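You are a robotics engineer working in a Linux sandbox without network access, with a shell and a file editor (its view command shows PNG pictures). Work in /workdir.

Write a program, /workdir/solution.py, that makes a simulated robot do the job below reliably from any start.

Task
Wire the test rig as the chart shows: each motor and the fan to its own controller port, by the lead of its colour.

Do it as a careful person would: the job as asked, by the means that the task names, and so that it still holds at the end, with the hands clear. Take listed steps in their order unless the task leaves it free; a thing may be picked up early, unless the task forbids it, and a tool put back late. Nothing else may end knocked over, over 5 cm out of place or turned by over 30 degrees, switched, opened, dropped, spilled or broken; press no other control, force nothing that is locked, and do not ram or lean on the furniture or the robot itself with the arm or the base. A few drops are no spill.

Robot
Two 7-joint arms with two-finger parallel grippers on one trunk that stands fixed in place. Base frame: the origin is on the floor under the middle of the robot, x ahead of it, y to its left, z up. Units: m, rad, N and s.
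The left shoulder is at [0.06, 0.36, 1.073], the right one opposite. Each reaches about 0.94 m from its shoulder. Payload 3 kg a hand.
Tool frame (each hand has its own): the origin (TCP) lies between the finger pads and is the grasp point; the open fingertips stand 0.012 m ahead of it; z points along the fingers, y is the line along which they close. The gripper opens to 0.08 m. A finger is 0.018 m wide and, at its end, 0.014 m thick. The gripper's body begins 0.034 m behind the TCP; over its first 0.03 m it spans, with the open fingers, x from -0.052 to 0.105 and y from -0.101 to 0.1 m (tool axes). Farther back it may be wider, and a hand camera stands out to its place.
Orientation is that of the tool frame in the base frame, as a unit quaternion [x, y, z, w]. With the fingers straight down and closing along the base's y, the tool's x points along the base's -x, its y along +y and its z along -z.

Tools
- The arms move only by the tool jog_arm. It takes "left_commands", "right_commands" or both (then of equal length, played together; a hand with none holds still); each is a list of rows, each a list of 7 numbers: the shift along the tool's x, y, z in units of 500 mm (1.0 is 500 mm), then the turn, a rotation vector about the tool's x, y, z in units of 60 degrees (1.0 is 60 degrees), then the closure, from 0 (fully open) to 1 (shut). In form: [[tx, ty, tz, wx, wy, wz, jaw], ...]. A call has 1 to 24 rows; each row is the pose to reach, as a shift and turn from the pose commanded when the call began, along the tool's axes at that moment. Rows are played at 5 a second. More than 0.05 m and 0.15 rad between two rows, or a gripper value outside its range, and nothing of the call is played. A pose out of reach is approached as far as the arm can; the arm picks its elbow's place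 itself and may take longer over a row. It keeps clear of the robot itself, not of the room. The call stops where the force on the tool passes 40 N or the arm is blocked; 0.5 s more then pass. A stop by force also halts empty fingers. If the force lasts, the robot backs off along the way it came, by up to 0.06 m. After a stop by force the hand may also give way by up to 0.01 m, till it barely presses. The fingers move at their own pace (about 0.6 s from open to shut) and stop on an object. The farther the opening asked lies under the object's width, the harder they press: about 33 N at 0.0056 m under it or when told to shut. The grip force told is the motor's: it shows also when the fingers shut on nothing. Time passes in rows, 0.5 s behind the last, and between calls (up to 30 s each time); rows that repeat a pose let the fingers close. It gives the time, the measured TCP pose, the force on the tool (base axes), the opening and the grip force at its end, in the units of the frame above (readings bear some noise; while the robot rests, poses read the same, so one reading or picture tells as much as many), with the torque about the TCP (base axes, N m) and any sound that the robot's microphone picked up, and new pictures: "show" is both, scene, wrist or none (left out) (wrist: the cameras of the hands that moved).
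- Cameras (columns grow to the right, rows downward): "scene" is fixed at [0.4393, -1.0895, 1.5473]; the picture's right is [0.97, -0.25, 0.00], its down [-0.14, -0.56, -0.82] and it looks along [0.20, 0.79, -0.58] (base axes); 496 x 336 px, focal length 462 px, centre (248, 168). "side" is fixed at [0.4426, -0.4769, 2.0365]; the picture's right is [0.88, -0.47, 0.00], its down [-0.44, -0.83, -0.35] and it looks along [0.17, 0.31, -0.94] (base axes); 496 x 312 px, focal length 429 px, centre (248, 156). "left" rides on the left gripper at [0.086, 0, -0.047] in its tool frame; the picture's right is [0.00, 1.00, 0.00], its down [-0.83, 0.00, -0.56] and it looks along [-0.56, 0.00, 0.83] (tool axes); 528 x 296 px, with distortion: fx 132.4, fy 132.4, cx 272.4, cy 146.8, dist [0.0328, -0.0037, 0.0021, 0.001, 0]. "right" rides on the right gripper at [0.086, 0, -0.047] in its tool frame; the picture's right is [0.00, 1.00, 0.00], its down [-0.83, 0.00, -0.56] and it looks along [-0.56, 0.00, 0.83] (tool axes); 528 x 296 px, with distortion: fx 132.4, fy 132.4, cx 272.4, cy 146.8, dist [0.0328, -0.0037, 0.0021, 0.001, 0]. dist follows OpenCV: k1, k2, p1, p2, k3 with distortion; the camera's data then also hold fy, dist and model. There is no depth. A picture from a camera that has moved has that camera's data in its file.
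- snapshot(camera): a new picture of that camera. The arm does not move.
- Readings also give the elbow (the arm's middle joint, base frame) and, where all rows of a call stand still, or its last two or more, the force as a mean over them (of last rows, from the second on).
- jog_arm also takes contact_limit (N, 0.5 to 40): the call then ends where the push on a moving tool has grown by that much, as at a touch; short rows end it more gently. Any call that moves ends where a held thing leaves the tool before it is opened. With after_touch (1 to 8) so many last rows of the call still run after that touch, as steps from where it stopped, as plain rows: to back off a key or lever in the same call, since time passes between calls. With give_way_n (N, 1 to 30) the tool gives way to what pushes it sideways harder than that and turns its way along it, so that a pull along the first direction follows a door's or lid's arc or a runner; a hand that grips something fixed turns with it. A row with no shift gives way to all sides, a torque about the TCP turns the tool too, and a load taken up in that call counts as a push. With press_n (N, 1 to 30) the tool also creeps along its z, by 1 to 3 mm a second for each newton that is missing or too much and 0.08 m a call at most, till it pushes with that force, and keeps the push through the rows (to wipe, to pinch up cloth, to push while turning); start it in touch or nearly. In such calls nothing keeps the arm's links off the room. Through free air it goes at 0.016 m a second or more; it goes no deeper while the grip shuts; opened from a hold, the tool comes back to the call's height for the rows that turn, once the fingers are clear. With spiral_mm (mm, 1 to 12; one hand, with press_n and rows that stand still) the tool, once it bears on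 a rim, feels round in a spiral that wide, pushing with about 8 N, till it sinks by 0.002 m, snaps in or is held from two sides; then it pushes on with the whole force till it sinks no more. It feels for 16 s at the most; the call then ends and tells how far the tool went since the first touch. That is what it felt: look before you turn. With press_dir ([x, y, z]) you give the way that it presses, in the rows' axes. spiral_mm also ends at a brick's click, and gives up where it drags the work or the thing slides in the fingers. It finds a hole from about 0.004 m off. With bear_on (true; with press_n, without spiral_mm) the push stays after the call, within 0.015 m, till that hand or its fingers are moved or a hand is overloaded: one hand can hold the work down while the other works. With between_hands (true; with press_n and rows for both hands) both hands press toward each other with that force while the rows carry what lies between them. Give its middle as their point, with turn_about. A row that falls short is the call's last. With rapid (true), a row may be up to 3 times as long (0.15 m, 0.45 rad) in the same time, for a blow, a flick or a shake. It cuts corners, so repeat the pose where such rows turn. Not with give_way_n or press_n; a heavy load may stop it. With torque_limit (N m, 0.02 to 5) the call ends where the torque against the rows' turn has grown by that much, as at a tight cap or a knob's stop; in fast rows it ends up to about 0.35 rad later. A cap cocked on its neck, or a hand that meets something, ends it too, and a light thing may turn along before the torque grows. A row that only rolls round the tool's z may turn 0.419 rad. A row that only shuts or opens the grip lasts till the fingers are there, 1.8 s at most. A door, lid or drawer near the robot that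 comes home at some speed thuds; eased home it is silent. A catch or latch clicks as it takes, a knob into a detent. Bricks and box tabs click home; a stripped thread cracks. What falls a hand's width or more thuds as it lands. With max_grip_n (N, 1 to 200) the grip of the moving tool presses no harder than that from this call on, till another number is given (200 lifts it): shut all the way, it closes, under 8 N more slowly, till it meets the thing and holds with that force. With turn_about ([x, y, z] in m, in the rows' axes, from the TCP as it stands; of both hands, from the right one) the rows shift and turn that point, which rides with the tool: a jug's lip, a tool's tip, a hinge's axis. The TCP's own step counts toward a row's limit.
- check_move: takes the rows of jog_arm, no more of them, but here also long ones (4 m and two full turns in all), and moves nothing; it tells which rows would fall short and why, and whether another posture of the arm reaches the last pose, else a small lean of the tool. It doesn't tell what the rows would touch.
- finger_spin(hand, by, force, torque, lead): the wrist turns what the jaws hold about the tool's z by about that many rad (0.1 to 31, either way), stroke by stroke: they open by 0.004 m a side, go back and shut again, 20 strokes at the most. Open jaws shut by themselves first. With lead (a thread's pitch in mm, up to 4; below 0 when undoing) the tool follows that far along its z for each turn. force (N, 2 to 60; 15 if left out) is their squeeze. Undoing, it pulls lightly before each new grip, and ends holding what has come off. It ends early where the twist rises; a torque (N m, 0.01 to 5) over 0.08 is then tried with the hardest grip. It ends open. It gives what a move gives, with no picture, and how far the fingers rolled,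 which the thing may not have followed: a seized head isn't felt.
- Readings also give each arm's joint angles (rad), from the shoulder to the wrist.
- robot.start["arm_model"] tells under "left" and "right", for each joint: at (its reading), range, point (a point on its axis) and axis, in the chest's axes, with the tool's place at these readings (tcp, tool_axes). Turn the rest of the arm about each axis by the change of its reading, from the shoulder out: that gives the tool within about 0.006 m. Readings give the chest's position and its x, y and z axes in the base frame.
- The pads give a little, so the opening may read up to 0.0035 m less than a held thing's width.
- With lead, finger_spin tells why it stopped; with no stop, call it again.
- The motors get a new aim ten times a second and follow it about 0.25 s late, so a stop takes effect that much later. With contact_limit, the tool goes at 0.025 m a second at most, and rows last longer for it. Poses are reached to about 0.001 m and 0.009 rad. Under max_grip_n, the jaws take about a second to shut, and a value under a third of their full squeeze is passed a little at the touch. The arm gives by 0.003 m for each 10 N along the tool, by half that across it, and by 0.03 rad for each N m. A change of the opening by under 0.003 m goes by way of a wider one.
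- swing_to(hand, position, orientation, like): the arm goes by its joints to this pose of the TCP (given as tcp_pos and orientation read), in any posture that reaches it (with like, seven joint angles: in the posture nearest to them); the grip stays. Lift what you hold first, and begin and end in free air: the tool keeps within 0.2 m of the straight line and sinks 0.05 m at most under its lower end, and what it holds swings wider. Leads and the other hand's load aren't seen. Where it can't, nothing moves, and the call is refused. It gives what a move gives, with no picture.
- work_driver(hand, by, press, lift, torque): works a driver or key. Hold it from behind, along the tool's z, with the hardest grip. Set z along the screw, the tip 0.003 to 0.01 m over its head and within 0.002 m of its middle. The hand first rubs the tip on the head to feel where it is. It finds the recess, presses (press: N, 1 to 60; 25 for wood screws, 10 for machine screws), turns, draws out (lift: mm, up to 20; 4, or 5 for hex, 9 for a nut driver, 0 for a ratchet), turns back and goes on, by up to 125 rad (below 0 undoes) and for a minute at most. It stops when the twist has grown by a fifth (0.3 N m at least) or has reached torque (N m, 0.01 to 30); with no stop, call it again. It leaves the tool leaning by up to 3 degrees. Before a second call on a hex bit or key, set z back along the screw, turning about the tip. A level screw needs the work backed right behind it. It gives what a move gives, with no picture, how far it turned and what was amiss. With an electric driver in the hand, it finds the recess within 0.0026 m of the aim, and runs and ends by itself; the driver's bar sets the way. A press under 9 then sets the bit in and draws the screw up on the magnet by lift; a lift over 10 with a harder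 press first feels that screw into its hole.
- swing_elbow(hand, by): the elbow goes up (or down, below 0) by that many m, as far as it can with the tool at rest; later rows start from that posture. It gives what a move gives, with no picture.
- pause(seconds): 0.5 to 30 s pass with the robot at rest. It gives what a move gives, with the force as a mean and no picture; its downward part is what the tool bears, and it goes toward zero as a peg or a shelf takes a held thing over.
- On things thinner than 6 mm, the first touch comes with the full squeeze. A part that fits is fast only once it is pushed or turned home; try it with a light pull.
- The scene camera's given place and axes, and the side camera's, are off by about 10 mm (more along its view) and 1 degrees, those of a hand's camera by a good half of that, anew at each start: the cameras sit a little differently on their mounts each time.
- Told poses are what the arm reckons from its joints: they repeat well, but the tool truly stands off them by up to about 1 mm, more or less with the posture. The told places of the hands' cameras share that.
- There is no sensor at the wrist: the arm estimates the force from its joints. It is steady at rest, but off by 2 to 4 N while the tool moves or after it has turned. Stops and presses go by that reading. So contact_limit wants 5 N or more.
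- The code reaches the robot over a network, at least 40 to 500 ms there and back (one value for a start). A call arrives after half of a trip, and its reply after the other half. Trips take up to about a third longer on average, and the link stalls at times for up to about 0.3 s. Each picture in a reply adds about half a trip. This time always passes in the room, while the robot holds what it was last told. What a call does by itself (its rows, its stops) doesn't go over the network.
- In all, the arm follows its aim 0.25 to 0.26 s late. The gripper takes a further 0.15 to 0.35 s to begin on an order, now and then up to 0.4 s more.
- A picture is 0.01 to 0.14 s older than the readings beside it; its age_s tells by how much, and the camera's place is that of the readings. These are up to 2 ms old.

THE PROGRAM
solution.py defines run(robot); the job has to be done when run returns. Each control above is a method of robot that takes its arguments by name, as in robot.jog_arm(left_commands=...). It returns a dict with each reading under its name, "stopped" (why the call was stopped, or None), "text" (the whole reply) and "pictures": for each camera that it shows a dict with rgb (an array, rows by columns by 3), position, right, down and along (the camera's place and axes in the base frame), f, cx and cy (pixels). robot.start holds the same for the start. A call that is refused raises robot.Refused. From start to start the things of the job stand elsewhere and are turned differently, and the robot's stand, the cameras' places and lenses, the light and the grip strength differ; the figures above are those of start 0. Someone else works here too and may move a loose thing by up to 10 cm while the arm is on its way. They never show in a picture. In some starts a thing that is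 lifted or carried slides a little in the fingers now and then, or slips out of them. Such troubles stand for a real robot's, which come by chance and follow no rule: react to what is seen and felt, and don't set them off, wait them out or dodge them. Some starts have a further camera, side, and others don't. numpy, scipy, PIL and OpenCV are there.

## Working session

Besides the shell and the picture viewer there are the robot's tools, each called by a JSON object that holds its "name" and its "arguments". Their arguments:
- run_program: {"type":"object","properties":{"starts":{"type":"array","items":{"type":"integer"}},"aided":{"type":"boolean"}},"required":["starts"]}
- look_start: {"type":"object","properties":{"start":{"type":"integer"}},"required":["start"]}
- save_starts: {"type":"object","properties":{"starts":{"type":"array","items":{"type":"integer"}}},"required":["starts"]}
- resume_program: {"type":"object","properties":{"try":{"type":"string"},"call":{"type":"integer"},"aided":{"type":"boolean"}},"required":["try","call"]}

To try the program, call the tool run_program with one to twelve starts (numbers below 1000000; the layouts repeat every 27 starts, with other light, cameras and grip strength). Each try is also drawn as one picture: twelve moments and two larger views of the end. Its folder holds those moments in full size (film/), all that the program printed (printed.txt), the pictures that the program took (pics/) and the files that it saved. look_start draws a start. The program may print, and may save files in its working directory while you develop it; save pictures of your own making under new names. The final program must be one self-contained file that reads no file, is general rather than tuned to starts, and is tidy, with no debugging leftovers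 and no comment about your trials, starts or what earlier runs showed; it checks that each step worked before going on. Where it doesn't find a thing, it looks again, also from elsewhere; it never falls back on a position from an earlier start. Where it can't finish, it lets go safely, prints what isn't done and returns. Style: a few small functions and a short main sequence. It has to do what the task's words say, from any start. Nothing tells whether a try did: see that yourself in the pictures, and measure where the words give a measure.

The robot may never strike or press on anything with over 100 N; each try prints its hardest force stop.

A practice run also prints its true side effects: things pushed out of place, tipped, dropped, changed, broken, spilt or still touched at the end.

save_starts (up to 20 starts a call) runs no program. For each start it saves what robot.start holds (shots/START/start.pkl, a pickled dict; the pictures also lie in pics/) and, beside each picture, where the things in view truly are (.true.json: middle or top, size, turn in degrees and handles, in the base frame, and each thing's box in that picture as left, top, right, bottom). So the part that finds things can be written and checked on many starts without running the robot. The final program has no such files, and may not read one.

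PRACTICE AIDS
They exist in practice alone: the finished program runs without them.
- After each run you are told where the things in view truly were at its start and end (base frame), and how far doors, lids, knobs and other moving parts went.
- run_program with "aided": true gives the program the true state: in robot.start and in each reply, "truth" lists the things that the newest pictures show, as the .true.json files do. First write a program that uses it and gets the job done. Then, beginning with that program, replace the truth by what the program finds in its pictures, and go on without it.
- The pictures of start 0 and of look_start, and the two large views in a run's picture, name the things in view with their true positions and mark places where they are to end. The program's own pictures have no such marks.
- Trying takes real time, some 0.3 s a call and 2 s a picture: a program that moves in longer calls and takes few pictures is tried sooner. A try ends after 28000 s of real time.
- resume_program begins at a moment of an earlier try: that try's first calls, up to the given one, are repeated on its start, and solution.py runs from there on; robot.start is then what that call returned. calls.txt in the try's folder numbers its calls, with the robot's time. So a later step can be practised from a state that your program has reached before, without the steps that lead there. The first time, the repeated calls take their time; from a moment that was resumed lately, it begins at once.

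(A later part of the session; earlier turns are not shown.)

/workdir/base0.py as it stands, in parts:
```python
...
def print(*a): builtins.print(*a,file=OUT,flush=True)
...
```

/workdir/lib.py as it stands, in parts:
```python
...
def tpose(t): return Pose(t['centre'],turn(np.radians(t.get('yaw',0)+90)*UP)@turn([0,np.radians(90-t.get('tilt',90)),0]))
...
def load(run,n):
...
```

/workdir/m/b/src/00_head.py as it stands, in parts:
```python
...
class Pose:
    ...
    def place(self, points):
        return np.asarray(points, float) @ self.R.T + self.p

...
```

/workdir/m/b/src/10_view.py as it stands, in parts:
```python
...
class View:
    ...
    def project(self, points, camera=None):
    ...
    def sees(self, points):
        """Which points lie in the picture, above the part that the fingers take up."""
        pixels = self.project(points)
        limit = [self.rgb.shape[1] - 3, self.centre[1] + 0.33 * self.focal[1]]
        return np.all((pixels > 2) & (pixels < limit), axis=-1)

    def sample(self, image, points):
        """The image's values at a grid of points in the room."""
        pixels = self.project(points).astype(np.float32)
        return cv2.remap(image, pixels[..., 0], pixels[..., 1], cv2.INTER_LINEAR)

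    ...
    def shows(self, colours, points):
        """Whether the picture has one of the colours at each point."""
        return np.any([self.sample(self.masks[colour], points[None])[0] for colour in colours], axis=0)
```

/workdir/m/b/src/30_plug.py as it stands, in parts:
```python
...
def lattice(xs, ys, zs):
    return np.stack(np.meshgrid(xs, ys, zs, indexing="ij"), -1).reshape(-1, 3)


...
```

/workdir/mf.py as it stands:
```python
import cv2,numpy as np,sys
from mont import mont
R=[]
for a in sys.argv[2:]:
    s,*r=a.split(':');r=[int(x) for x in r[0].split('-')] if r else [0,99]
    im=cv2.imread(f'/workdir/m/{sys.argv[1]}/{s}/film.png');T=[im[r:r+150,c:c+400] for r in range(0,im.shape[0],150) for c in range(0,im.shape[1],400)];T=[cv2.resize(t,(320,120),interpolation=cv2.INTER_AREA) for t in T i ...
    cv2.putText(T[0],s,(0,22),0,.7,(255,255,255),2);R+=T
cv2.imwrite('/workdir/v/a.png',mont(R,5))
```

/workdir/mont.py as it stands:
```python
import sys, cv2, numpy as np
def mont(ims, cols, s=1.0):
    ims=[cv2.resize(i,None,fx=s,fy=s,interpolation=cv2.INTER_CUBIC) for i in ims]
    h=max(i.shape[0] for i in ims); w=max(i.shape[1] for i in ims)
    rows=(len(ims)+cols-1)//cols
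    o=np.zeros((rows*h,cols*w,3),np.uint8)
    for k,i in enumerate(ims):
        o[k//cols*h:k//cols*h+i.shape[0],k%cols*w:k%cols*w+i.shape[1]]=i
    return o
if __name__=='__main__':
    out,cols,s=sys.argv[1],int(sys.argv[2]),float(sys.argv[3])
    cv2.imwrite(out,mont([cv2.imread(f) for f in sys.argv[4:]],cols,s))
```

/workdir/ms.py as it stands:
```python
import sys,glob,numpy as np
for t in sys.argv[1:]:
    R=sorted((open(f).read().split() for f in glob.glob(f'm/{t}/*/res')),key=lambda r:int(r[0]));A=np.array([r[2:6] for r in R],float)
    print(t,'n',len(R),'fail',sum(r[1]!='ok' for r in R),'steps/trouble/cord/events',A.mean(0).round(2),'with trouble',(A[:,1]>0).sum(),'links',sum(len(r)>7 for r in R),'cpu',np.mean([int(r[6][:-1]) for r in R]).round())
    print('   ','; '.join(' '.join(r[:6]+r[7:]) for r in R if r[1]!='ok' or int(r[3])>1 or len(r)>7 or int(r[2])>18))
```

```bash
cd /workdir && grep -n -A22 "STEP .* blue 3" runs/012_start41/out.txt | cut -c1-260; python - <<'E'
import pickle
L=pickle.load(open('runs/012_start41/log.pkl','rb'))
last=None
for i,d in enumerate(L):
    T=[t['centre'] for t in d.get('truth',[]) if t['name']=='blue plug' and abs(t['centre'][1]-0.023)<0.01]
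    if T and T!=last: print(i,T); last=T
E
```

```text
103:[265] STEP right blue 3 t 432.3 [(3, '', 1.5, 5.3), (4, 'b', 8.9, 3.9), (7, 'g', 4.3, 3.5), (5, '', 4.8, 5.0), (8, '', 3.5, 16.1)]
104-[272]    free fit (0.7336 -0.0383 0.7453 yaw -21.5 up -0.1) 0.15628445672793356 [ 0.734 -0.039  0.744] 0.051529741676270883
105-[272]    fit (0.7335 -0.0384 0.7461 yaw -21.4 up 0.0) 0.16842408195745456 cover 0.0 err [-0.7  0.3  0.1  0.   0.   0.6]
106-[272]    GRIP c0.00 e0.00 k0.00 yaw-21    
107-[275]    down [-0.818  0.265 -0.558] [-0.7  2.3  1.5]
108-[276]    width 0.015 38.9
109-[279]    in hand [0. 0. 0. 0. 0. 0.] 1.0 true [ 1.2 -0.8  0.6  0.1  1.   0. ] cover 0.0 0.015
110-[281]    >> the right tool went since the first touch: [0.0065, -0.0002, 0.0005] | heard: snap | stopped in row 3 (right hand): it sank and bears again, or is held from two sides; the commanded pose is now the measured one
111-[281]    pushed 4.199999999999989 [-0.056  0.473  0.142] [-2.3 -0.8 -1. ]
112-[282]    tug 0.09999999999998899 [ 4.   1.8 -2.6]
113-[285]    OK
114-[285]       true blue [([0.782, 0.139, 0.77], 0.0, 89), ([0.782, 0.023, 0.771], 0.0, 88)]
115-[290] LOOK filled [0, 1, 2, 3, 6, 9] [('y', 4, '0.732 0.009 -17'), ('y', 7, '0.639 -0.137 -47'), ('g', 5, '0.663 -0.086 14'), ('g', 8, '0.713 -0.227 0')]
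116-[290] STEP right yellow 4 t 476.0 [(4, '', 0.9, 13.3), (7, 'g', 2.5, 3.5), (5, '', 4.5, 4.3), (8, '', 3.5, 16.1)]
117-[297]    free fit (0.7338 0.0116 0.7463 yaw -23.3 up -5.3) 0.1399021089688495 [0.734 0.011 0.746] 0.07457918814713056
118-[297]    fit (0.7338 0.0115 0.7461 yaw -23.8 up 0.0) 0.14972090945183428 cover 0.0 err [-0.2  0.4 -2.   0.  -6.  -0.8]
119-[297]    GRIP c1.49 e0.32 k0.17 yaw-12  entry[ -4. -20.]  
120-[300]    >> stopped in row 17 (right hand): the force on the tool changed by as much as was asked; the commanded pose now lies on the row's line, as far along as the tool got
121-[300]    down [0.571 0.307 9.342] [-2.4 -0.3 -0.4]
122-[300]    TROUBLE something is in the fingers' way
123-[302]       true yellow [([0.739, 0.021, 0.747], -27.0, 88), ([0.639, -0.133, 0.747], -65.0, 88)]
124-[307] LOOK filled [0, 1, 2, 3, 6, 9] [('y', 4, '0.738 0.022 -24'), ('y', 7, '0.638 -0.133 -62'), ('g', 5, '0.663 -0.086 14'), ('g', 8, '0.713 -0.226 -2')]
125-[307] STEP right yellow 4 t 502.9 [(4, '', 1.9, 14.3), (7, 'g', 2.4, 3.5), (5, '', 4.4, 4.3), (8, '', 3.4, 16.1)]
278 [[0.755, 0.023, 0.795]]
279 [[0.755, 0.022, 0.795]]
280 [[0.77, 0.023, 0.77]]
281 [[0.782, 0.023, 0.771]]
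300 [[0.782, 0.025, 0.77]]
301 [[0.781, 0.026, 0.77]]
302 [[0.78, 0.026, 0.772]]
321 [[0.779, 0.025, 0.772]]
369 [[0.779, 0.022, 0.771]]
```

```bash
cd /workdir && python sm.py 012_start62; python sm.py 012_start42; python sm.py ../m/b/43
```

```text
== 012_start62
[46] L blue 3: ASIDE @0.667 0.013 4° c1.00 e0.00 k0.00 yaw4 STAGE 0.713 0.024 0 w15.2
[93] R orange 6: ASIDE @0.733 -0.192 12° c1.00 e0.00 k0.00 yaw12 STAGE 0.655 -0.254 2 w15.2
[192] L red 2: ASIDE @0.616 0.078 8° c1.00 e0.00 k0.00 yaw8 STAGE 0.623 0.057 1 w15.2
[215] L blue 1: ASIDE @0.628 0.130 18° ERR[-1. 2.5 0.2 0. 0. -0.1] c1.00 e0.00 k0.00 yaw18 STAGE 0.713 0.141 3 w15.2
[339] R blue 3: @0.718 -0.048 -28° z0.7479 up-11.2 c0.35 e0.27 k0.08 yaw-28 entry[-40. 21.]  w0.0 TROUBLE the fingers did not shut on the lead alone
[383] R blue 3: @0.731 -0.066 -41° z0.7469 up-6.7 mis0.27 cov0.16 c0.80 e0.47 k0.33 yaw-30 entry[-39. 22.]  w3.0 TROUBLE the fingers did not shut on the lead alone
[402] R blue 3: @0.743 -0.077 -48° cov0.12 ERR[-0.3 1.7 -2.6 0. -6. -0.7] c2.41 e0.71 k0.00 yaw-48 cord-64 PULL[-37. 41.] STAGE 0.715 -0.006 -9 w3.0 <421:heard: pop>
[425] L blue 1: @0.684 0.011 -8° w15.2 held(0.6 1.8 -1°) push 4s(1.4 -1.4 -0.5) OK
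[450] R blue 3: @0.672 -0.116 -69° z0.7510 up1.8 c2.42 e0.67 k0.05 yaw-87 cord-109 entry[-1. 25.] STAGE 0.685 0.009 -13 w2.5 <469:heard: pop>
[473] L blue 1: @0.734 0.114 -1° mis0.25 w15.2 held(1.0 -0.5 0°) push 4s(1.2 -1.7 1.2) OK
[499] L blue 3: @0.685 0.044 -19° z0.7488 up-7.7 w15.2 held(3.2 -0.9 -4°) push 5s(-0.8 -2.1 0.9) OK END 20 wall 1291.6398193836212 cpu 80.82967679
== 012_start42
[72] R green 8: ASIDE @0.657 -0.311 -19° c1.00 e0.00 k0.00 yaw-19 STAGE 0.640 -0.336 -4 w15.2
[146] R orange 9: @0.758 -0.373 -40° c0.40 e0.40 k0.00 yaw-17  w15.2 held(0.1 1.0 0°) push 5s(1.3 -0.0 0.3) OK
[172] R yellow 4: ASIDE @0.706 -0.050 -4° c1.00 e0.00 k0.00 yaw-4 STAGE 0.716 -0.055 0 w15.2 MISSING {6}
[202] R yellow 7: ASIDE @0.700 -0.150 -4° c1.00 e0.00 k0.00 yaw-3 STAGE 0.656 -0.135 0 w15.2
[224] R green 8: @0.640 -0.338 -14° c0.12 e0.00 k0.12 yaw-14  w15.2 held(-2.4 -4.6 -18°) top0.40 NOT IN <241:row 6: touch>
[275] R green 5: ASIDE @0.693 -0.217 16° cov0.09 c1.40 e0.40 k0.00 yaw23 cord-54 PULL[-49. -16.] STAGE 0.640 -0.226 2 w2.8 MISSING {6}
[306] L blue 1: @0.764 -0.013 -14° c0.54 e0.52 k0.02 yaw9 entry[ 3. -20.]  w15.2 held(3.9 -1.2 0°) push 4s(-2.5 -0.3 1.6) OK MISSING {6}
[341] R blue 3: @0.741 -0.108 -34° ERR[ 2.5 -0.8 0.3 0. 0. 0.1] w15.2 held(-1.6 -0.8 0°) push 4s(1.3 0.4 1.8) OK MISSING {6}
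[400] R yellow 4: @0.721 -0.043 -34° c1.12 e0.12 k0.14 yaw-34 entry[-11. -17.]  <410:row 15: touch> dz9.0 TROUBLE something is in the fingers' way MISSING {6}
[425] R yellow 7: @0.661 -0.137 -43° c0.05 e0.00 k0.05 yaw-43  w15.2 held(-1.2 0.7 0°) push 5s(1.8 0.2 1.0) OK
[450] R yellow 4: @0.711 0.003 59° z0.7489 up-12.1 ERR[-0.9 -2.3 -0.3 -0.1 0.2 0.4] c0.93 e0.67 k0.26 yaw38 entry[-36. -27.]  dz2.3 w0.0 TROUBLE the fingers did not shut on the lead alone MISSING {6}
[476] R yellow 4: @0.715 0.005 65° ERR[-0.4 -1.5 -1.5 0. -6. -0.6] c2.36 e0.46 k0.20 yaw59 cord-89 PULL[ -6. -12.] STAGE 0.716 -0.102 12 w3.0
[500] R yellow 4: @0.674 -0.025 72° z0.7478 up-7.2 c0.13 e0.00 k0.13 yaw72  w15.4 held(0.3 0.7 0°) push 4s(-1.5 0.8 0.5) OK MISSING {6} END 18 wall 1228.1934690475464 cpu 75.863916865
== ../m/b/43
[55] R green 8: ASIDE @0.657 -0.256 -18° c1.00 e0.00 k0.00 yaw-18 STAGE 0.640 -0.255 -3 w15.2
[77] R green 5: ASIDE @0.690 -0.156 -14° c1.00 e0.00 k0.00 yaw-14 STAGE 0.625 -0.131 -2 w15.2
[202] R yellow 7: @0.721 -0.106 -23° z0.7481 up-6.4 c0.22 e0.00 k0.22 yaw-23  w15.2 OK
[278] R blue 3: @0.676 -0.090 -73° c0.82 e0.21 k0.61 yaw-73 entry[-33. -10.]  w15.2 <290:heard: pop > OK
Not wired: yellow (no loose plug is in sight and within reach). GAVE UP ['yellow'] no loose plug is in sight and within reach
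```

```bash
cd /workdir && grep -E "LOOK|MISSING" runs/012_start42/out.txt | cut -c1-200 | sed -n 5,22p; cat lib.py | head -40; cat pv.py lg.py | head -50; tail -12 m/b/43/out.txt | cut -c1-250
```

```text
[146] LOOK filled [0, 2, 6] [('b', 1, '0.764 -0.013 -17'), ('b', 3, '0.740 -0.112 -9'), ('y', 4, '0.707 -0.050 -2'), ('y', 7, '0.699 -0.149 -2'), ('g', 5, '0.689 -0.218 -2'), ('g', 8, '0.641 -0.335 -1
[172] LOOK filled [0, 2, 6, 9] [('b', 1, '0.764 -0.012 -17'), ('b', 3, '0.741 -0.111 -17'), ('y', 4, '0.707 -0.051 0'), ('y', 7, '0.699 -0.150 -2'), ('g', 5, '0.690 -0.218 -9'), ('g', 8, '0.639 -0.336
[194] LOOK filled [0, 2, 9] [('b', 1, '0.764 -0.013 -17'), ('b', 3, '0.740 -0.112 -9'), ('y', 4, '0.717 -0.055 -2'), ('y', 7, '0.699 -0.150 -2'), ('g', 5, '0.690 -0.219 -2'), ('g', 8, '0.641 -0.336 -1
[194]    MISSING {6}
[198] LOOK filled [0, 2, 9] [('b', 1, '0.764 -0.013 -17'), ('b', 3, '0.741 -0.112 -9'), ('y', 4, '0.717 -0.055 0'), ('y', 7, '0.701 -0.150 -2'), ('g', 5, '0.690 -0.219 -2'), ('g', 8, '0.641 -0.337 -17
[198]    MISSING {6}
[202] LOOK filled [0, 2, 6, 9] [('b', 1, '0.764 -0.013 -17'), ('b', 3, '0.741 -0.112 -9'), ('y', 4, '0.717 -0.055 0'), ('y', 7, '0.701 -0.150 -2'), ('g', 5, '0.690 -0.219 -2'), ('g', 8, '0.641 -0.337 
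[224] LOOK filled [0, 2, 6, 9] [('b', 1, '0.764 -0.012 -17'), ('b', 3, '0.741 -0.112 -17'), ('y', 4, '0.714 -0.056 -2'), ('y', 7, '0.656 -0.137 -2'), ('g', 5, '0.690 -0.218 -2'), ('g', 8, '0.639 -0.33
[249] LOOK filled [0, 2, 6, 9] [('b', 1, '0.765 -0.018 -2'), ('b', 3, '0.741 -0.112 -9'), ('y', 4, '0.714 -0.057 -2'), ('y', 7, '0.656 -0.138 0'), ('g', 5, '0.690 -0.219 -2'), ('g', 8, '0.713 -0.306 0
[275] LOOK filled [0, 2, 6, 8, 9] [('b', 1, '0.764 -0.013 -17'), ('b', 3, '0.741 -0.111 -17'), ('y', 4, '0.714 -0.056 -2'), ('y', 7, '0.656 -0.137 -2'), ('g', 5, '0.693 -0.218 22')]
[298] LOOK filled [0, 2, 8, 9] [('b', 1, '0.764 -0.013 -17'), ('b', 3, '0.740 -0.112 -9'), ('y', 4, '0.714 -0.056 -2'), ('y', 7, '0.656 -0.137 -2'), ('g', 5, '0.638 -0.205 29')]
[298]    MISSING {6}
[302] LOOK filled [0, 2, 8, 9] [('b', 1, '0.764 -0.013 -17'), ('b', 3, '0.741 -0.112 -9'), ('y', 4, '0.714 -0.056 -2'), ('y', 7, '0.657 -0.136 -2'), ('g', 5, '0.638 -0.205 37')]
[302]    MISSING {6}
[306] LOOK filled [0, 2, 6, 8, 9] [('b', 1, '0.764 -0.013 -17'), ('b', 3, '0.741 -0.112 -9'), ('y', 4, '0.714 -0.056 -2'), ('y', 7, '0.657 -0.136 -2'), ('g', 5, '0.638 -0.205 37')]
[333] LOOK filled [0, 1, 2, 8, 9] [('b', 3, '0.740 -0.108 -32'), ('y', 4, '0.714 -0.053 -32'), ('y', 7, '0.660 -0.140 -24'), ('g', 5, '0.638 -0.204 29')]
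[333]    MISSING {6}
[337] LOOK filled [0, 1, 2, 8, 9] [('b', 3, '0.740 -0.108 -32'), ('y', 4, '0.714 -0.053 -32'), ('y', 7, '0.660 -0.139 -24'), ('g', 5, '0.638 -0.205 37')]
import pickle,time,sys,glob,numpy as np
from mont import mont
DBG={}
spied=lambda f:f
def note(*a): print(*a)
for f in sorted(glob.glob('src/*.py')):exec(open(f).read())
np.set_printoptions(precision=2,suppress=True,linewidth=220)
def tpose(t): return Pose(t['centre'],turn(np.radians(t.get('yaw',0)+90)*UP)@turn([0,np.radians(90-t.get('tilt',90)),0]))
def u(x): return np.r_[x[:3]*1e3,np.degrees(x[3:])]

def show(P,short=0): return '(%.4f %.4f %.4f yaw %.1f up %.1f)'%(*P.p,np.degrees(P.yaw),np.degrees(P.R[2,0]))
def err(*a): return ''
def audit(*a): pass
class Mock:
    def __init__(s,L):s.start=L[0]
def load(run,n):
    L=pickle.load(open(f'runs/{run}/log.pkl','rb'));cal=pickle.load(open(f'runs/{run}/dbg.pkl','rb'))['cal']
    arms=[Arm(Mock(L),a) for a in ('left','right')]
    for a in arms:
        m,p,R,cols,along=cal[a.name][:5];a.mount=m;a.rig=Rig(Pose(p,R),list(zip(cols,along)))
        a.read(next(L[k] for k in range(n,0,-1) if L[k]['call']!='snapshot'))
    def view(k):
        (a,p),=L[k]['pictures'].items();return View(p,cal[a][0])
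    return L,arms,view
def draw_plan(views,plug,grip,others,cord):
    s=2500;c=plug.p;px=lambda p:(int(250-(p[1]-c[1])*s),int(200-(p[0]-c[0])*s))
    g=lattice(c[0]+(200-np.arange(440))/s,c[1]+(250-np.arange(500))/s,[c[2]+.004]).reshape(440,500,3)
    im=(views[-1].sample(views[-1].rgb,g)[...,::-1]*255).astype(np.uint8)
    for p in others: k=int(np.clip((p[2]-.74)/.032,0,1)*255);cv2.circle(im,px(p),2,(k,k,k),-1)
    for p in cord: k=int(np.clip((p[2]-.74)/.032,0,1)*255);cv2.circle(im,px(p),3,(k,0,k),-1)
    cv2.polylines(im,[np.array([px(p) for p in plug.place(BODY[5])])],1,(255,255,255))
    if grip:
      for h,k in ((grip.way_in[0],(255,255,0)),(grip.hand,(0,0,255))):
        for sg in (-1,1):cv2.polylines(im,[np.array([px(h.place([x,sg*(grip.opening/2+y),.012])) for x,y in ((-.009,0),(.009,0),(.009,.014),(-.009,.014))])],1,k)
    return im
import sys,pickle,cv2,numpy as np
from mont import mont
L=pickle.load(open(f'runs/{sys.argv[1]}/log.pkl','rb'));ims=[]
for a in sys.argv[2:]:
    r=[int(x) for x in a.split('-')]
    for n in range(r[0],r[-1]+1):
        for c,p in L[n]['pictures'].items():
            im=p['rgb'][...,::-1].copy();cv2.putText(im,f'{n}{c[0]}',(3,290),0,.5,(0,0,255),2);ims.append(im)
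cv2.imwrite('v/a.png',mont(ims,3) if len(ims)>4 else mont(ims,2,1.5));print(len(ims))
import sys,pickle,numpy as np
from scipy.spatial.transform import Rotation
np.set_printoptions(precision=3,suppress=True,linewidth=220)
L=pickle.load(open(f'runs/{sys.argv[1]}/log.pkl','rb'));h=sys.argv[2]
a,b=[int(x) for x in sys.argv[3].split('-')]
for n in range(a,b+1):
    d=L[n]
    if h+'_orientation' not in d: print(n,d['call'],[(t['name'][0],t['centre'],t.get('yaw',0)+90,t.get('tilt')) for t in d.get('truth',[]) if t['name'].endswith('plug') and t['name'].split()[0] in sys.argv[4:]]);continue
    R=Rotation.from_quat(d[h+'_orientation']).as_matrix()
    print(n,d['call'][:4],np.array(d[h+'_tcp_pos']),'yaw %.0f'%np.degrees(np.arctan2(R[1,0],R[0,0])),'F',np.round(d[h+'_ft_force'],0),'w %.1f'%(d[h+'_gripper_width']*1e3),(d['stopped'] or '')[:40],[(t['name'][0],t['centre'],t.get('yaw',0)+90,t.get('tilt')) for t in d.get('truth',[]) if t['name'].endswith('plug') and t['name'].split()[0] in sys.argv[4:]] if d['pictures'] else '')
[289]    width 0.015199999999999977 0
[290]    >> heard: pop 
[293]    in hand [0. 0. 0. 0. 0. 0.] 1.0 true [ -1.   -0.    2.2   0.  -11.   -0. ] cover 0.0 0.015199999999999977
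[295]    >> heard: snap sank
[295]    pushed 0.0 [ 4.244 -0.006 -2.087] [0. 0. 0.]
[296]    tug 0.0 [0. 0. 0.]
[299]    OK
[299]       true blue [([0.7823, 0.1404, 0.7698], 0, 90), ([0.7823, 0.0234, 0.7697], 0, 90)]
[304] LOOK filled [0, 1, 2, 3, 5, 6, 7, 8, 9] [('y', 4, '0.770 0.047 -54')]
[304]    BADFIND yellow 0.770 0.047 -54 [  -1.3   -6.   -11.6   20.4  -15.2 -105.1]
Not wired: yellow (no loose plug is in sight and within reach).
[304] GAVE UP ['yellow'] no loose plug is in sight and within reach
```

```bash
cd /workdir && python - <<'E'
from lib import *
L,arms,view=load('012_start42',194)
rig=arms[0].rig
ims=[]
for k in (172,194,198,202):
    v=view(k); seat=rig.seats[6]
    top = lattice([-0.004, 0, 0.004], [-0.004, 0, 0.004], [0.005])
    print(k,v.shows(['orange'],seat.place(top)).mean(), v.sample(v.hsv,seat.place(top)[None])[0])
    c=v.project(seat.p).astype(int)
    ims.append(cv2.resize((v.rgb[c[1]-30:c[1]+30,c[0]-45:c[0]+45,::-1]*255).astype(np.uint8),None,fx=6,fy=6,interpolation=cv2.INTER_NEAREST))
cv2.imwrite('v/a.png',mont(ims,2))
E
cp v/a.png v/b.png; python mf.py b 43
```

```text
172 1.0 [[33.74  0.73  0.94]
 [33.75  0.73  0.94]
 [32.12  0.65  0.89]
 [33.44  0.73  0.93]
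 [33.87  0.73  0.94]
 [32.52  0.67  0.89]
 [33.08  0.74  0.93]
 [33.09  0.74  0.94]
 [32.16  0.68  0.88]]
194 0.4444444444444444 [[33.65  0.72  0.85]
 [33.91  0.71  0.86]
 [31.96  0.65  0.81]
 [33.3   0.73  0.85]
 [33.61  0.73  0.85]
 [32.26  0.66  0.82]
 [32.91  0.73  0.84]
 [33.1   0.73  0.84]
 [31.5   0.68  0.81]]
198 0.0 [[0. 0. 0.]
 [0. 0. 0.]
 [0. 0. 0.]
 [0. 0. 0.]
 [0. 0. 0.]
 [0. 0. 0.]
 [0. 0. 0.]
 [0. 0. 0.]
 [0. 0. 0.]]Traceback (most recent call last):
  File "<stdin>", line 10, in <module>
cv2.error: OpenCV(4.12.0) /io/opencv/modules/imgproc/src/resize.cpp:4208: error: (-215:Assertion failed) !ssize.empty() in function 'resize'
```

View /workdir/v/b.png

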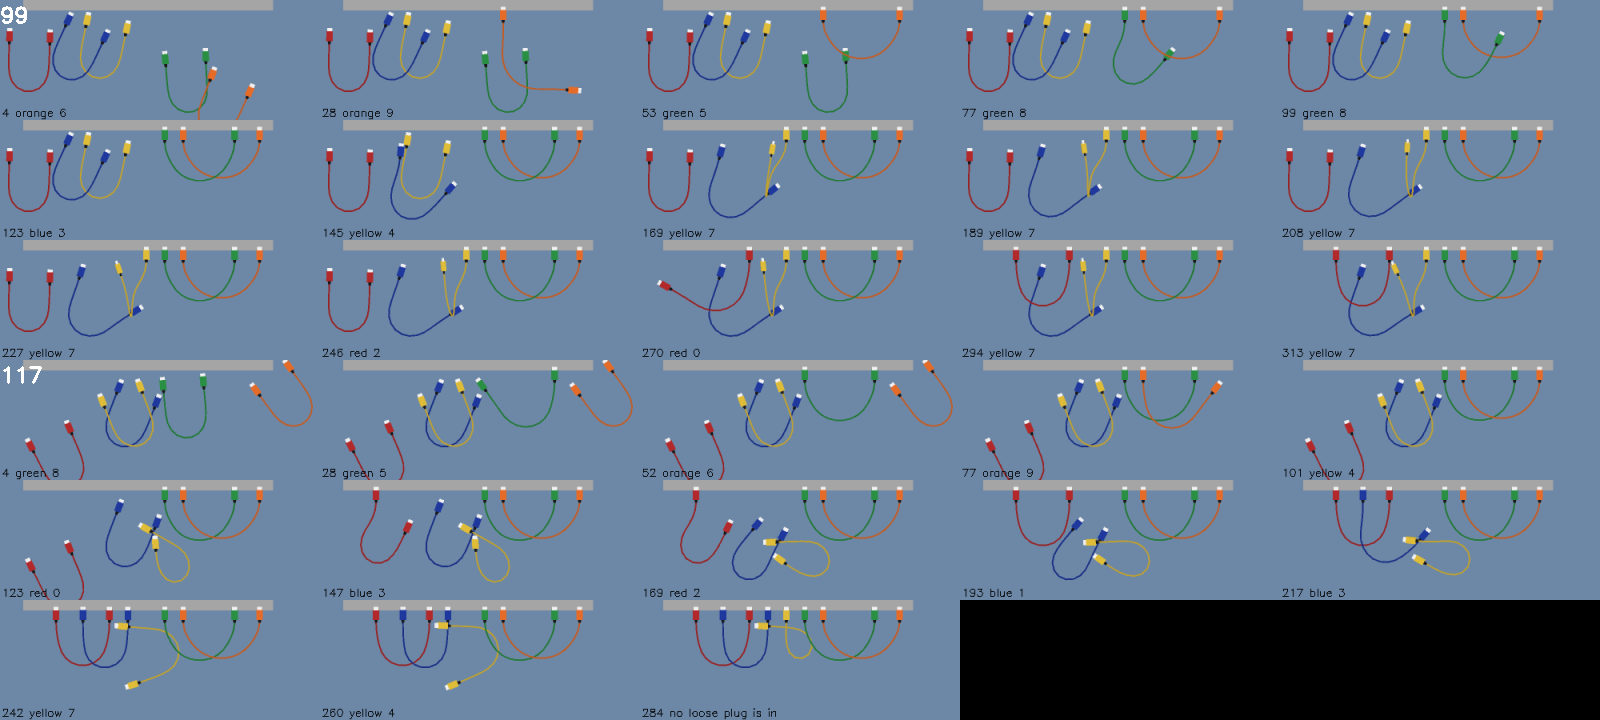

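View /workdir/v/a.png

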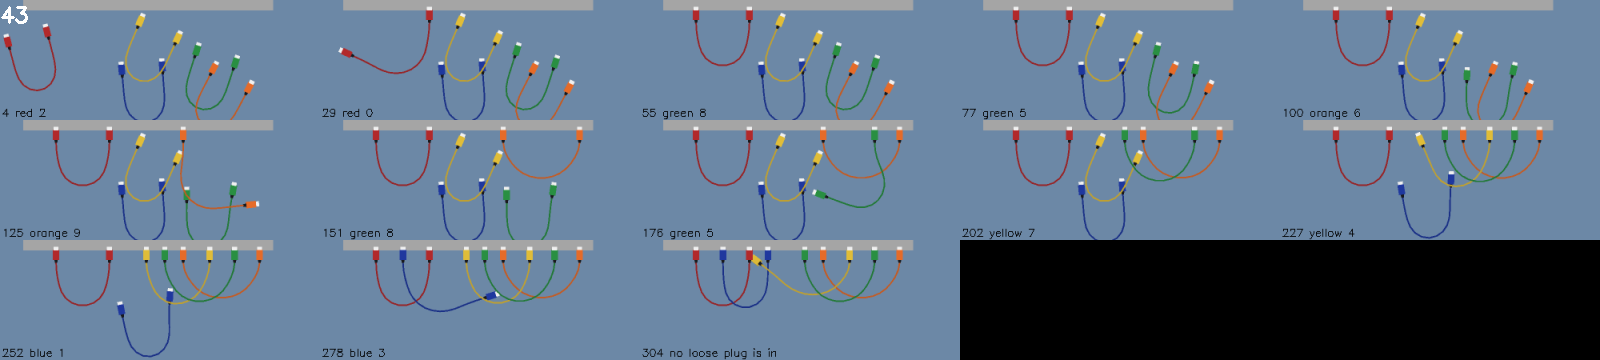

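```bash
cd /workdir && cat > t_hue.py <<'E'
from lib import *
import os
top = lattice([-0.006,-0.002, 0.002,0.006], [-0.003, 0, 0.003], [0.0065])
res={}
for run in sorted(os.listdir('runs')):
    if run[:3]<'009' or not os.path.exists(f'runs/{run}/log.pkl'): continue
    try: L,arms,view=load(run,60)
    except Exception as e: print(run,e); continue
    H={}
    for k,d in enumerate(L):
        if d['call']!='snapshot' or k<40 or k%2: continue
        v=view(k);cam=list(d['pictures'])[0]
        white = np.median(np.r_[v.rgb[(v.hsv[..., 1] < 0.17) & (v.hsv[..., 2] > 0.5)], [[1, 1, 1]]], 0)
        for t in d.get('truth',[]):
            if t['name'].endswith('plug') and abs(t.get('tilt',90)-90)<8:
                P=tpose(t).place(top)
                if v.sees(P).all() and np.linalg.norm(P[0]-v.camera.p)<0.3:
                    H.setdefault((cam,t['name'].split()[0]),[]).append(np.r_[np.median(v.sample(v.rgb,P[None])[0],0),white,P[0,2]])
    res[run]=H
pickle.dump(res,open('hue.pkl','wb'))
E
time python t_hue.py; python - <<'E'
import pickle,numpy as np,cv2
np.set_printoptions(precision=2,suppress=True,linewidth=220)
R=pickle.load(open('/workdir/hue.pkl','rb'))
for run,H in R.items():
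    s=run[4:]
    for cam in('left','right'):
        for c in ('red','orange','yellow'):
            if (cam,c) in H and len(H[cam,c])>4:
                A=np.array(H[cam,c]);hsv=cv2.cvtColor(np.float32(A[None,:,:3]),cv2.COLOR_RGB2HSV)[0]
                h=(hsv[:,0]+180)%360-180
                h=h-(abs(h-45)<20)*np.interp(hsv[:,2],[.9,1],[0,7])
                s+=' %s%s %3.0f..%3.0f'%(cam[0].upper(),c[0],*np.percentile(h,[15,90]))
    print(s)
E
```

```text
009_start15 'cal'
start1 Lr   0..  2 Ly  52.. 53 Ro  22.. 27 Ry  45.. 50
start11 Lr   1..  2 Lo  25.. 31 Ly  49.. 53 Ro  25.. 27 Ry  49.. 51
start13 Lr   1..  2 Rr   1..  2 Ro  23.. 28 Ry  45.. 49
start14 Lr   1..  2 Ly  53.. 53 Rr   1..  2 Ro  23.. 28 Ry  46.. 51
start19 Lr   2..  2 Ly  46.. 49 Ro  25.. 27 Ry  49.. 51
start21 Lr   2..  2 Ly  49.. 51 Ro  21.. 24 Ry  43.. 49
start26 Lr  -0..  2 Ly  48.. 50 Rr  -4.. -1 Ro  23.. 25 Ry  51.. 53
start3 Lr   2..  3 Ly  41.. 46 Ro  19.. 27 Ry  43.. 47
start5 Lr   1..  5 Ly  45.. 52 Ro  21.. 26 Ry  45.. 82
start7 Lr   1..  2 Ly  52.. 53 Rr   0..  1 Ro  28.. 30 Ry  51.. 53
start9 Lr   3..  4 Ly  46.. 51 Ro  22.. 28 Ry  47.. 51
start1 Lr  -1..  2 Ly  50.. 53 Ro  22.. 28 Ry  46.. 49
start12 Lr   2..  2 Ly  44.. 47 Ro  25.. 27 Ry  45.. 51
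start14 Lr   1..  2 Ly  53.. 53 Ro  24.. 29 Ry  45.. 51
start15 Lr   0..  2 Ly  44.. 49 Rr   1..  2 Ro  23.. 25 Ry  47.. 50
start19 Lr   2..  3 Ly  44.. 49 Ro  25.. 28 Ry  49.. 51
start2 Lr   3..  3 Rr   2..  2 Ro  24.. 31 Ry  53.. 53
start26 Lr   0..  2 Ly  41.. 51 Rr  -2..  1 Ro  25.. 26 Ry  47.. 53
start3 Lr   3..  3 Lo  22.. 24 Ly  42.. 47 Ro  21.. 26 Ry  43.. 47
start4 Lr   1..  2 Ly  44.. 48 Ro  26.. 28 Ry  55.. 56
start5 Lr   1..  2 Ly  47.. 53 Rr   2..  2 Ro  23.. 28 Ry  44.. 49
start6 Lr   3..  4 Ly  43.. 45 Ro  24.. 26 Ry  47.. 49
start9 Lr   3..  4 Ly  45.. 51 Rr   3..  3 Ro  24.. 29 Ry  47.. 53
start16 Lr   3..  5 Lo  27.. 30 Ly  48.. 52 Rr   3..  4 Ro  21.. 32 Ry  48.. 53
start17 Lr   1..  2 Ro  21.. 26 Ry  46.. 51
start18 Lr   2..  3 Ly  52.. 53 Ro  18.. 27 Ry  46.. 52
start20 Lr   1..  2 Ly  44.. 49 Ro  24.. 28 Ry  48.. 53
start22 Lr  -2..  3 Rr  -7..  2 Ro  25.. 30 Ry  52.. 54
start23 Lr   0..  2 Ly  48.. 51 Rr   0..  2 Ro  23.. 27 Ry  46.. 49
start24 Lr   3..  4 Ly  41.. 47 Ro  22.. 24 Ry  42.. 47
start25 Lr   2..  3 Ly  51.. 52 Rr   1..  2 Ro  26.. 29 Ry  51.. 53
start34 Lr   1..  1 Ly  51.. 52 Rr   2..  2 Ro  22.. 26 Ry  44.. 50
start35 Lr   2..  3 Ly  46.. 50 Ro  25.. 31 Ry  48.. 54
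start37 Lr  -0..  1 Ly  49.. 50 Ro  17.. 22 Ry  45.. 48
start38 Lr   0..  1 Lo  24.. 27 Ly  49.. 51 Ro  23.. 26 Ry  47.. 51
start28 Lr   3..  4 Ly  46.. 49 Ro  24.. 27 Ry  46.. 49
start30 Lr   1..  2 Lo  25.. 28 Ly  47.. 51 Ro  25.. 30 Ry  47.. 51
start41 Lr   1..  2 Ly  48.. 53 Ro  25.. 31 Ry  46.. 51
start42 Lr  -0..  1 Ly  47.. 51 Rr  -0..  1 Ro  27.. 33 Ry  51.. 56
start43 Lr   3..  4 Ly  48.. 50 Ro  22.. 25 Ry  44.. 49
start50 Lr   3..  4 Ly  45.. 50 Rr   3..  4 Ro  25.. 29 Ry  47.. 51
start51 Lr  -0..  1 Ly  43.. 52 Ro  26.. 30 Ry  50.. 53
start52 Lr   2..  3 Ly  44.. 51 Rr   2..  3 Ro  22.. 27 Ry  43.. 47
start53 Lr   2..  3 Ly  51.. 52 Ro  24.. 27 Ry  47.. 49
start61 Lr   3..  3 Rr   2..  3 Ro  21.. 25 Ry  44.. 49
start62 Lr   2..  2 Ly  47.. 50 Ro  23.. 26 Ry  48.. 51
start65 Lr   2..  3 Lo  22.. 24 Ly  45.. 48 Ro  20.. 25
real	0m51.765s
user	0m25.103s
sys	0m1.080s
```

```bash
cd /workdir && cat plan_seq.py; python plan_seq.py 012_start62; grep STEP runs/012_start62/out.txt | cut -c1-230
```

```text
# plan views at each LOOK of a run
exec(open('lib.py').read())
import re
run=sys.argv[1];sel=[int(x) for x in sys.argv[2].split('-')] if len(sys.argv)>2 else [0,99]
L,arms,view=load(run,50)
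ims=[];lines=open(f'runs/{run}/out.txt').read().split('\n')
looks=[]
prev=''
for l in lines:
    m=re.match(r'\[(\d+)\] (LOOK|STEP) (.*)',l)
    if not m: continue
    if m[2]=='LOOK' and prev!='LOOK':looks.append([int(m[1]),''])
    if m[2]=='STEP':looks[-1][1]=' '.join(m[3].split()[:3])
    prev=m[2]
y0=arms[0].rig.seats[4].p[1]+float(sys.argv[3]) if len(sys.argv)>3 else arms[0].rig.seats[4].p[1]
W=float(sys.argv[4]) if len(sys.argv)>4 else .36
s=265/W;H=int(.29*s)
for n,t in looks[sel[0]:sel[-1]+1]:
    V=[view(k) for k in range(n-4,n+1) if L[k]['call']=='snapshot'][-2:]
    ys=y0+W-np.arange(530)/s
    g=lattice(.82-np.arange(H)/s,ys,[.75]).reshape(H,530,3)
    A=[(v.sample(v.rgb,g)[...,::-1]*255).astype(np.uint8) for v in V];c=(ys>0).sum()
    im=np.hstack([A[0][:,:c],A[1][:,c:]]);cv2.putText(im,f'{n} next {t}',(3,H-6),0,.55,(0,0,0),2);ims.append(im)
cv2.imwrite('v/a.png',mont(ims,3));print(len(looks))
21
[46] STEP left blue 3 t 65.7 [(0, '', 5.0, 10.3), (2, '', 5.9, 2.0), (1, '', 4.2, 2.5), (3, 'y', 8.3, 1.8), (4, '', 11.8, 5.0), (7, '', 11.6, 14.2), (5, '', 4.2, 5.4), (8, '', 4.2, 5.4), (6, 'g', 7.4, 2.0), (9, '', 1.9, 10.9)]
[68] STEP right orange 9 t 103.9 [(0, '', 5.0, 10.3), (2, '', 6.0, 2.0), (1, '', 4.4, 2.5), (3, 'y', 8.3, 4.5), (4, '', 11.6, 5.0), (7, '', 10.8, 14.2), (5, '', 4.2, 5.4), (8, '', 4.2, 5.4), (6, 'g', 7.4, 2.0), (9, '', 1.9, 10.9)]
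[93] STEP right orange 6 t 144.6 [(0, '', 5.0, 10.3), (2, '', 5.9, 2.0), (1, '', 4.5, 2.5), (3, 'y', 8.3, 4.6), (4, '', 11.8, 5.0), (7, '', 11.0, 14.2), (5, '', 4.2, 5.4), (8, '', 4.0, 5.4), (6, 'g', 5.7, 2.0)]
[116] STEP right green 5 t 182.8 [(0, '', 5.0, 10.3), (2, '', 6.0, 2.0), (1, '', 4.4, 2.5), (3, 'y', 8.3, 4.3), (4, '', 11.1, 5.0), (7, '', 4.5, 14.2), (5, '', 0.5, 2.4), (8, '', 1.1, 2.4), (6, '', 6.6, 12.6)]
[141] STEP right green 8 t 223.8 [(0, '', 5.0, 10.3), (2, '', 6.0, 2.0), (1, '', 4.4, 2.5), (3, 'y', 8.3, 4.1), (4, '', 10.1, 5.0), (7, '', 3.2, 14.2), (8, '', -1.3, 2.2), (6, '', -0.2, 12.6)]
[166] STEP right orange 6 t 264.3 [(0, '', 5.0, 10.3), (2, '', 5.9, 2.0), (1, '', 4.4, 2.5), (3, 'y', 8.3, 4.1), (4, '', 10.1, 5.0), (7, '', 3.0, 14.3), (6, '', -1.2, 12.6)]
[192] STEP left red 2 t 310.4 [(0, '', 5.0, 10.3), (2, '', 6.0, 2.0), (1, '', 4.4, 2.5), (3, 'y', 3.2, 4.1), (4, '', 10.1, 5.0), (7, '', 3.0, 14.2)]
[215] STEP left blue 1 t 343.3 [(0, '', 5.2, 10.3), (2, '', 6.4, 4.5), (1, '', 4.2, 2.5), (3, 'y', 3.6, 4.0), (4, '', 10.1, 5.0), (7, '', 3.1, 14.2)]
[237] STEP right yellow 7 t 381.3 [(0, '', 5.0, 10.3), (2, 'b', 5.9, 4.4), (1, '', 7.4, 8.2), (3, 'y', 12.4, 7.1), (4, '', 10.2, 5.1), (7, '', 3.0, 14.2)]
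[263] STEP left yellow 4 t 427.8 [(0, '', 4.4, 10.3), (2, 'b', 5.0, 5.2), (1, '', 10.3, 11.1), (3, '', 10.6, 19.1), (4, 'b', -1.9, 2.1)]
[288] STEP left red 2 t 468.8 [(0, '', 1.1, 10.3), (2, 'b', 0.8, 3.5), (1, '', 5.2, 7.1), (3, '', 5.1, 16.1)]
[314] STEP left red 0 t 512.2 [(0, 'b', -0.5, 1.3), (1, '', 3.3, 7.1), (3, '', 3.2, 16.1)]
[339] STEP right blue 3 t 558.6 [(1, '', 0.3, 13.1), (3, '', 0.2, 13.1)]
[358] STEP left blue 1 t 586.8 [(1, '', 0.4, 13.1), (3, '', 1.6, 14.8)]
[383] STEP right blue 3 t 625.9 [(3, '', -0.2, 14.6)]
[402] STEP right blue 3 t 655.1 [(3, '', 1.3, 16.2)]
[425] STEP left blue 1 t 694.2 [(1, '', 1.1, 13.5), (3, '', 4.9, 18.4)]
[450] STEP right blue 3 t 737.6 [(3, '', 2.6, 18.4)]
[473] STEP left blue 1 t 776.8 [(1, '', 1.9, 15.3), (3, '', 5.6, 22.6)]
[499] STEP left blue 3 t 813.7 [(3, '', 4.7, 22.8)]
```

View /workdir/v/a.png

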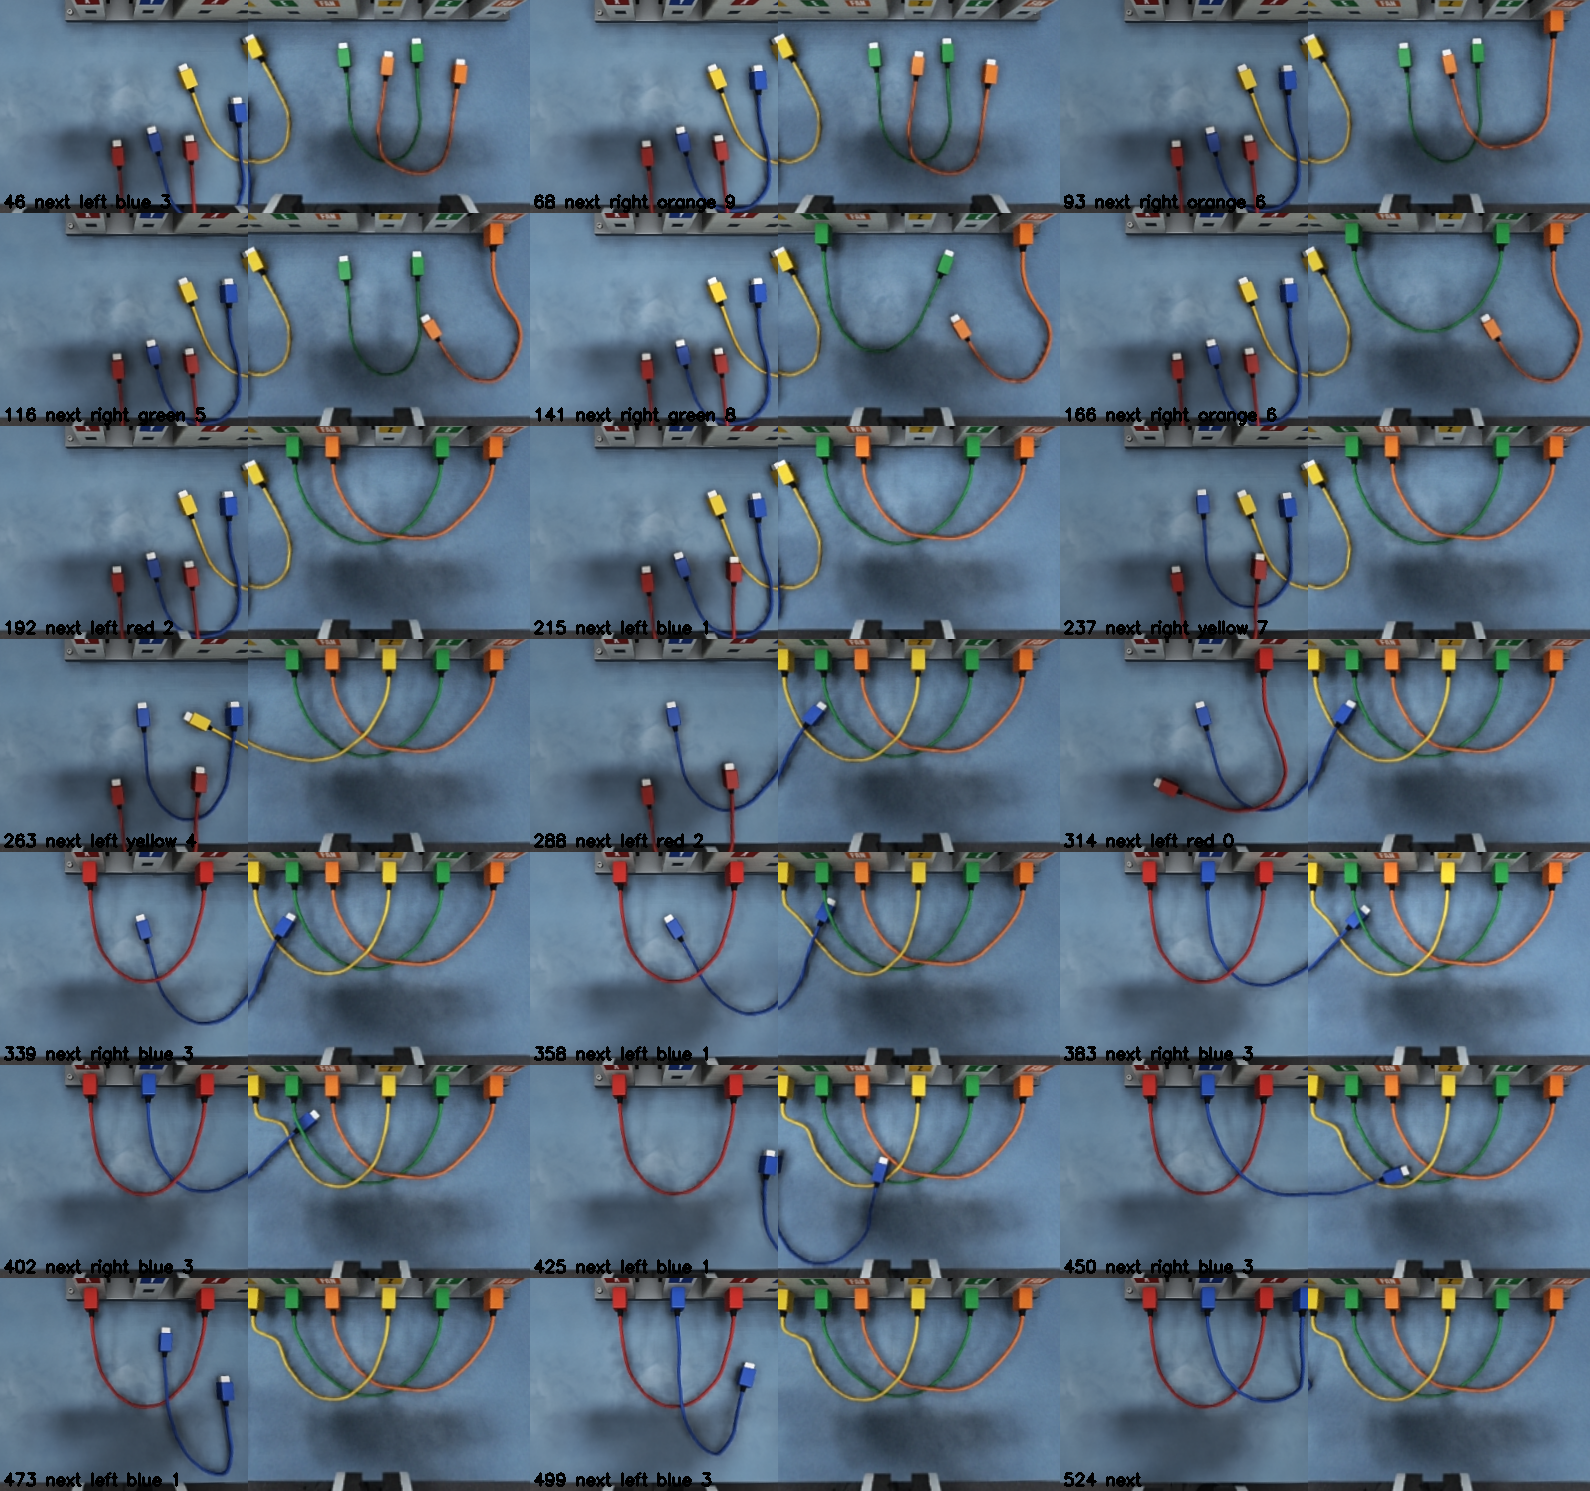

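```bash
cd /workdir && python lg.py 012_start62 right 412-423 blue | cut -c1-150;  python lg.py 012_start62 right 461-471 blue | cut -c1-150; python lg.py 012_start41 left 366-376 blue | cut -c1-150; python ms.py b
```

```text
412 jog_ [ 0.699 -0.029  0.752] yaw -48 F [ 0. -2.  2.] w 13.2  
413 jog_ [ 0.699 -0.029  0.752] yaw -48 F [ 1. -1. -0.] w 3.0  
414 jog_ [0.662 0.011 0.755] yaw -48 F [ 2. -1.  2.] w 3.0  
415 jog_ [0.662 0.011 0.797] yaw -48 F [-1. -1. -2.] w 3.0  
416 jog_ [0.651 0.004 0.8  ] yaw -10 F [ 1.  1. -1.] w 3.0  
417 jog_ [0.651 0.006 0.774] yaw -9 F [ 0.  0. -0.] w 3.0  
418 jog_ [0.652 0.005 0.754] yaw -9 F [-0.  3. -0.] w 3.0  
419 jog_ [0.652 0.005 0.754] yaw -9 F [-0.  3. -0.] w 12.0  
420 jog_ [0.651 0.004 0.799] yaw -9 F [-0.  2.  1.] w 12.0  
421 jog_ [ 0.629 -0.171  0.891] yaw -0 F [-0.  0.  3.] w 12.0  
422 jog_ [ 0.628 -0.17   0.89 ] yaw -0 F [-0.  0.  1.] w 12.0  
423 snapshot [('b', [0.685, 0.009, 0.746], -8.0, 90), ('b', [0.675, -0.141, 0.754], -14.0, 83)]
461 jog_ [ 0.643 -0.012  0.755] yaw -87 F [ 0. -0. -1.] w 2.5  
462 jog_ [0.642 0.012 0.758] yaw -87 F [ 2. -2.  3.] w 2.5  
463 jog_ [0.642 0.013 0.801] yaw -87 F [-2.  3. -2.] w 2.5  
464 jog_ [0.582 0.036 0.803] yaw -14 F [ 7.  0. -2.] w 2.7  
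465 jog_ [0.58  0.035 0.777] yaw -14 F [ 8.  2. -1.] w 2.7  
466 jog_ [0.58  0.036 0.758] yaw -14 F [8. 2. 1.] w 2.5  
467 jog_ [0.583 0.036 0.759] yaw -14 F [-1. -0.  1.] w 11.5  
468 jog_ [0.579 0.035 0.801] yaw -13 F [ 2. -0.  0.] w 12.0  
469 jog_ [ 0.629 -0.169  0.891] yaw 0 F [-2.  0. -0.] w 11.5  
470 jog_ [ 0.629 -0.169  0.891] yaw 0 F [ 0.  0. -1.] w 11.5  
471 snapshot [('b', [0.735, 0.112, 0.747], -2.0, 90), ('b', [0.668, 0.029, 0.747], 2.0, 88)]
366 jog_ [ 0.647 -0.061  0.758] yaw 91 F [ 0.  1. -1.] w 2.7  
367 jog_ [ 0.613 -0.062  0.769] yaw 91 F [ 1. -2.  0.] w 2.7  
368 jog_ [ 0.613 -0.062  0.801] yaw 91 F [ 2. -0. -2.] w 2.7  
369 jog_ [ 0.56  -0.069  0.803] yaw 16 F [0. 0. 2.] w 2.7  
370 jog_ [ 0.561 -0.069  0.777] yaw 15 F [ 0. -0.  0.] w 2.7  
371 jog_ [ 0.56  -0.071  0.758] yaw 16 F [1. 1. 1.] w 2.7  
372 jog_ [ 0.56  -0.07   0.757] yaw 16 F [0. 1. 0.] w 11.6  
373 jog_ [ 0.561 -0.07   0.802] yaw 16 F [ 1. -0. -0.] w 11.6  
374 jog_ [0.629 0.169 0.89 ] yaw 0 F [1. 0. 0.] w 11.6  
375 jog_ [0.63  0.171 0.89 ] yaw -0 F [ 1. -1.  0.] w 11.6  
376 snapshot [('b', [0.782, 0.139, 0.77], 1.0, 90), ('b', [0.779, 0.022, 0.771], 0.0, 86)]
b n 66 fail 2 steps/trouble/cord/events [11.91  0.53  0.94  0.56] with trouble 11 links 3 cpu 50.0
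    43 FAIL 12 0 0 1; 46 ok 15 2 3 0; 74 ok 11 0 0 0 by2; 79 FAIL 36 24 22 24 yg3; 84 ok 16 1 3 0 by2
```

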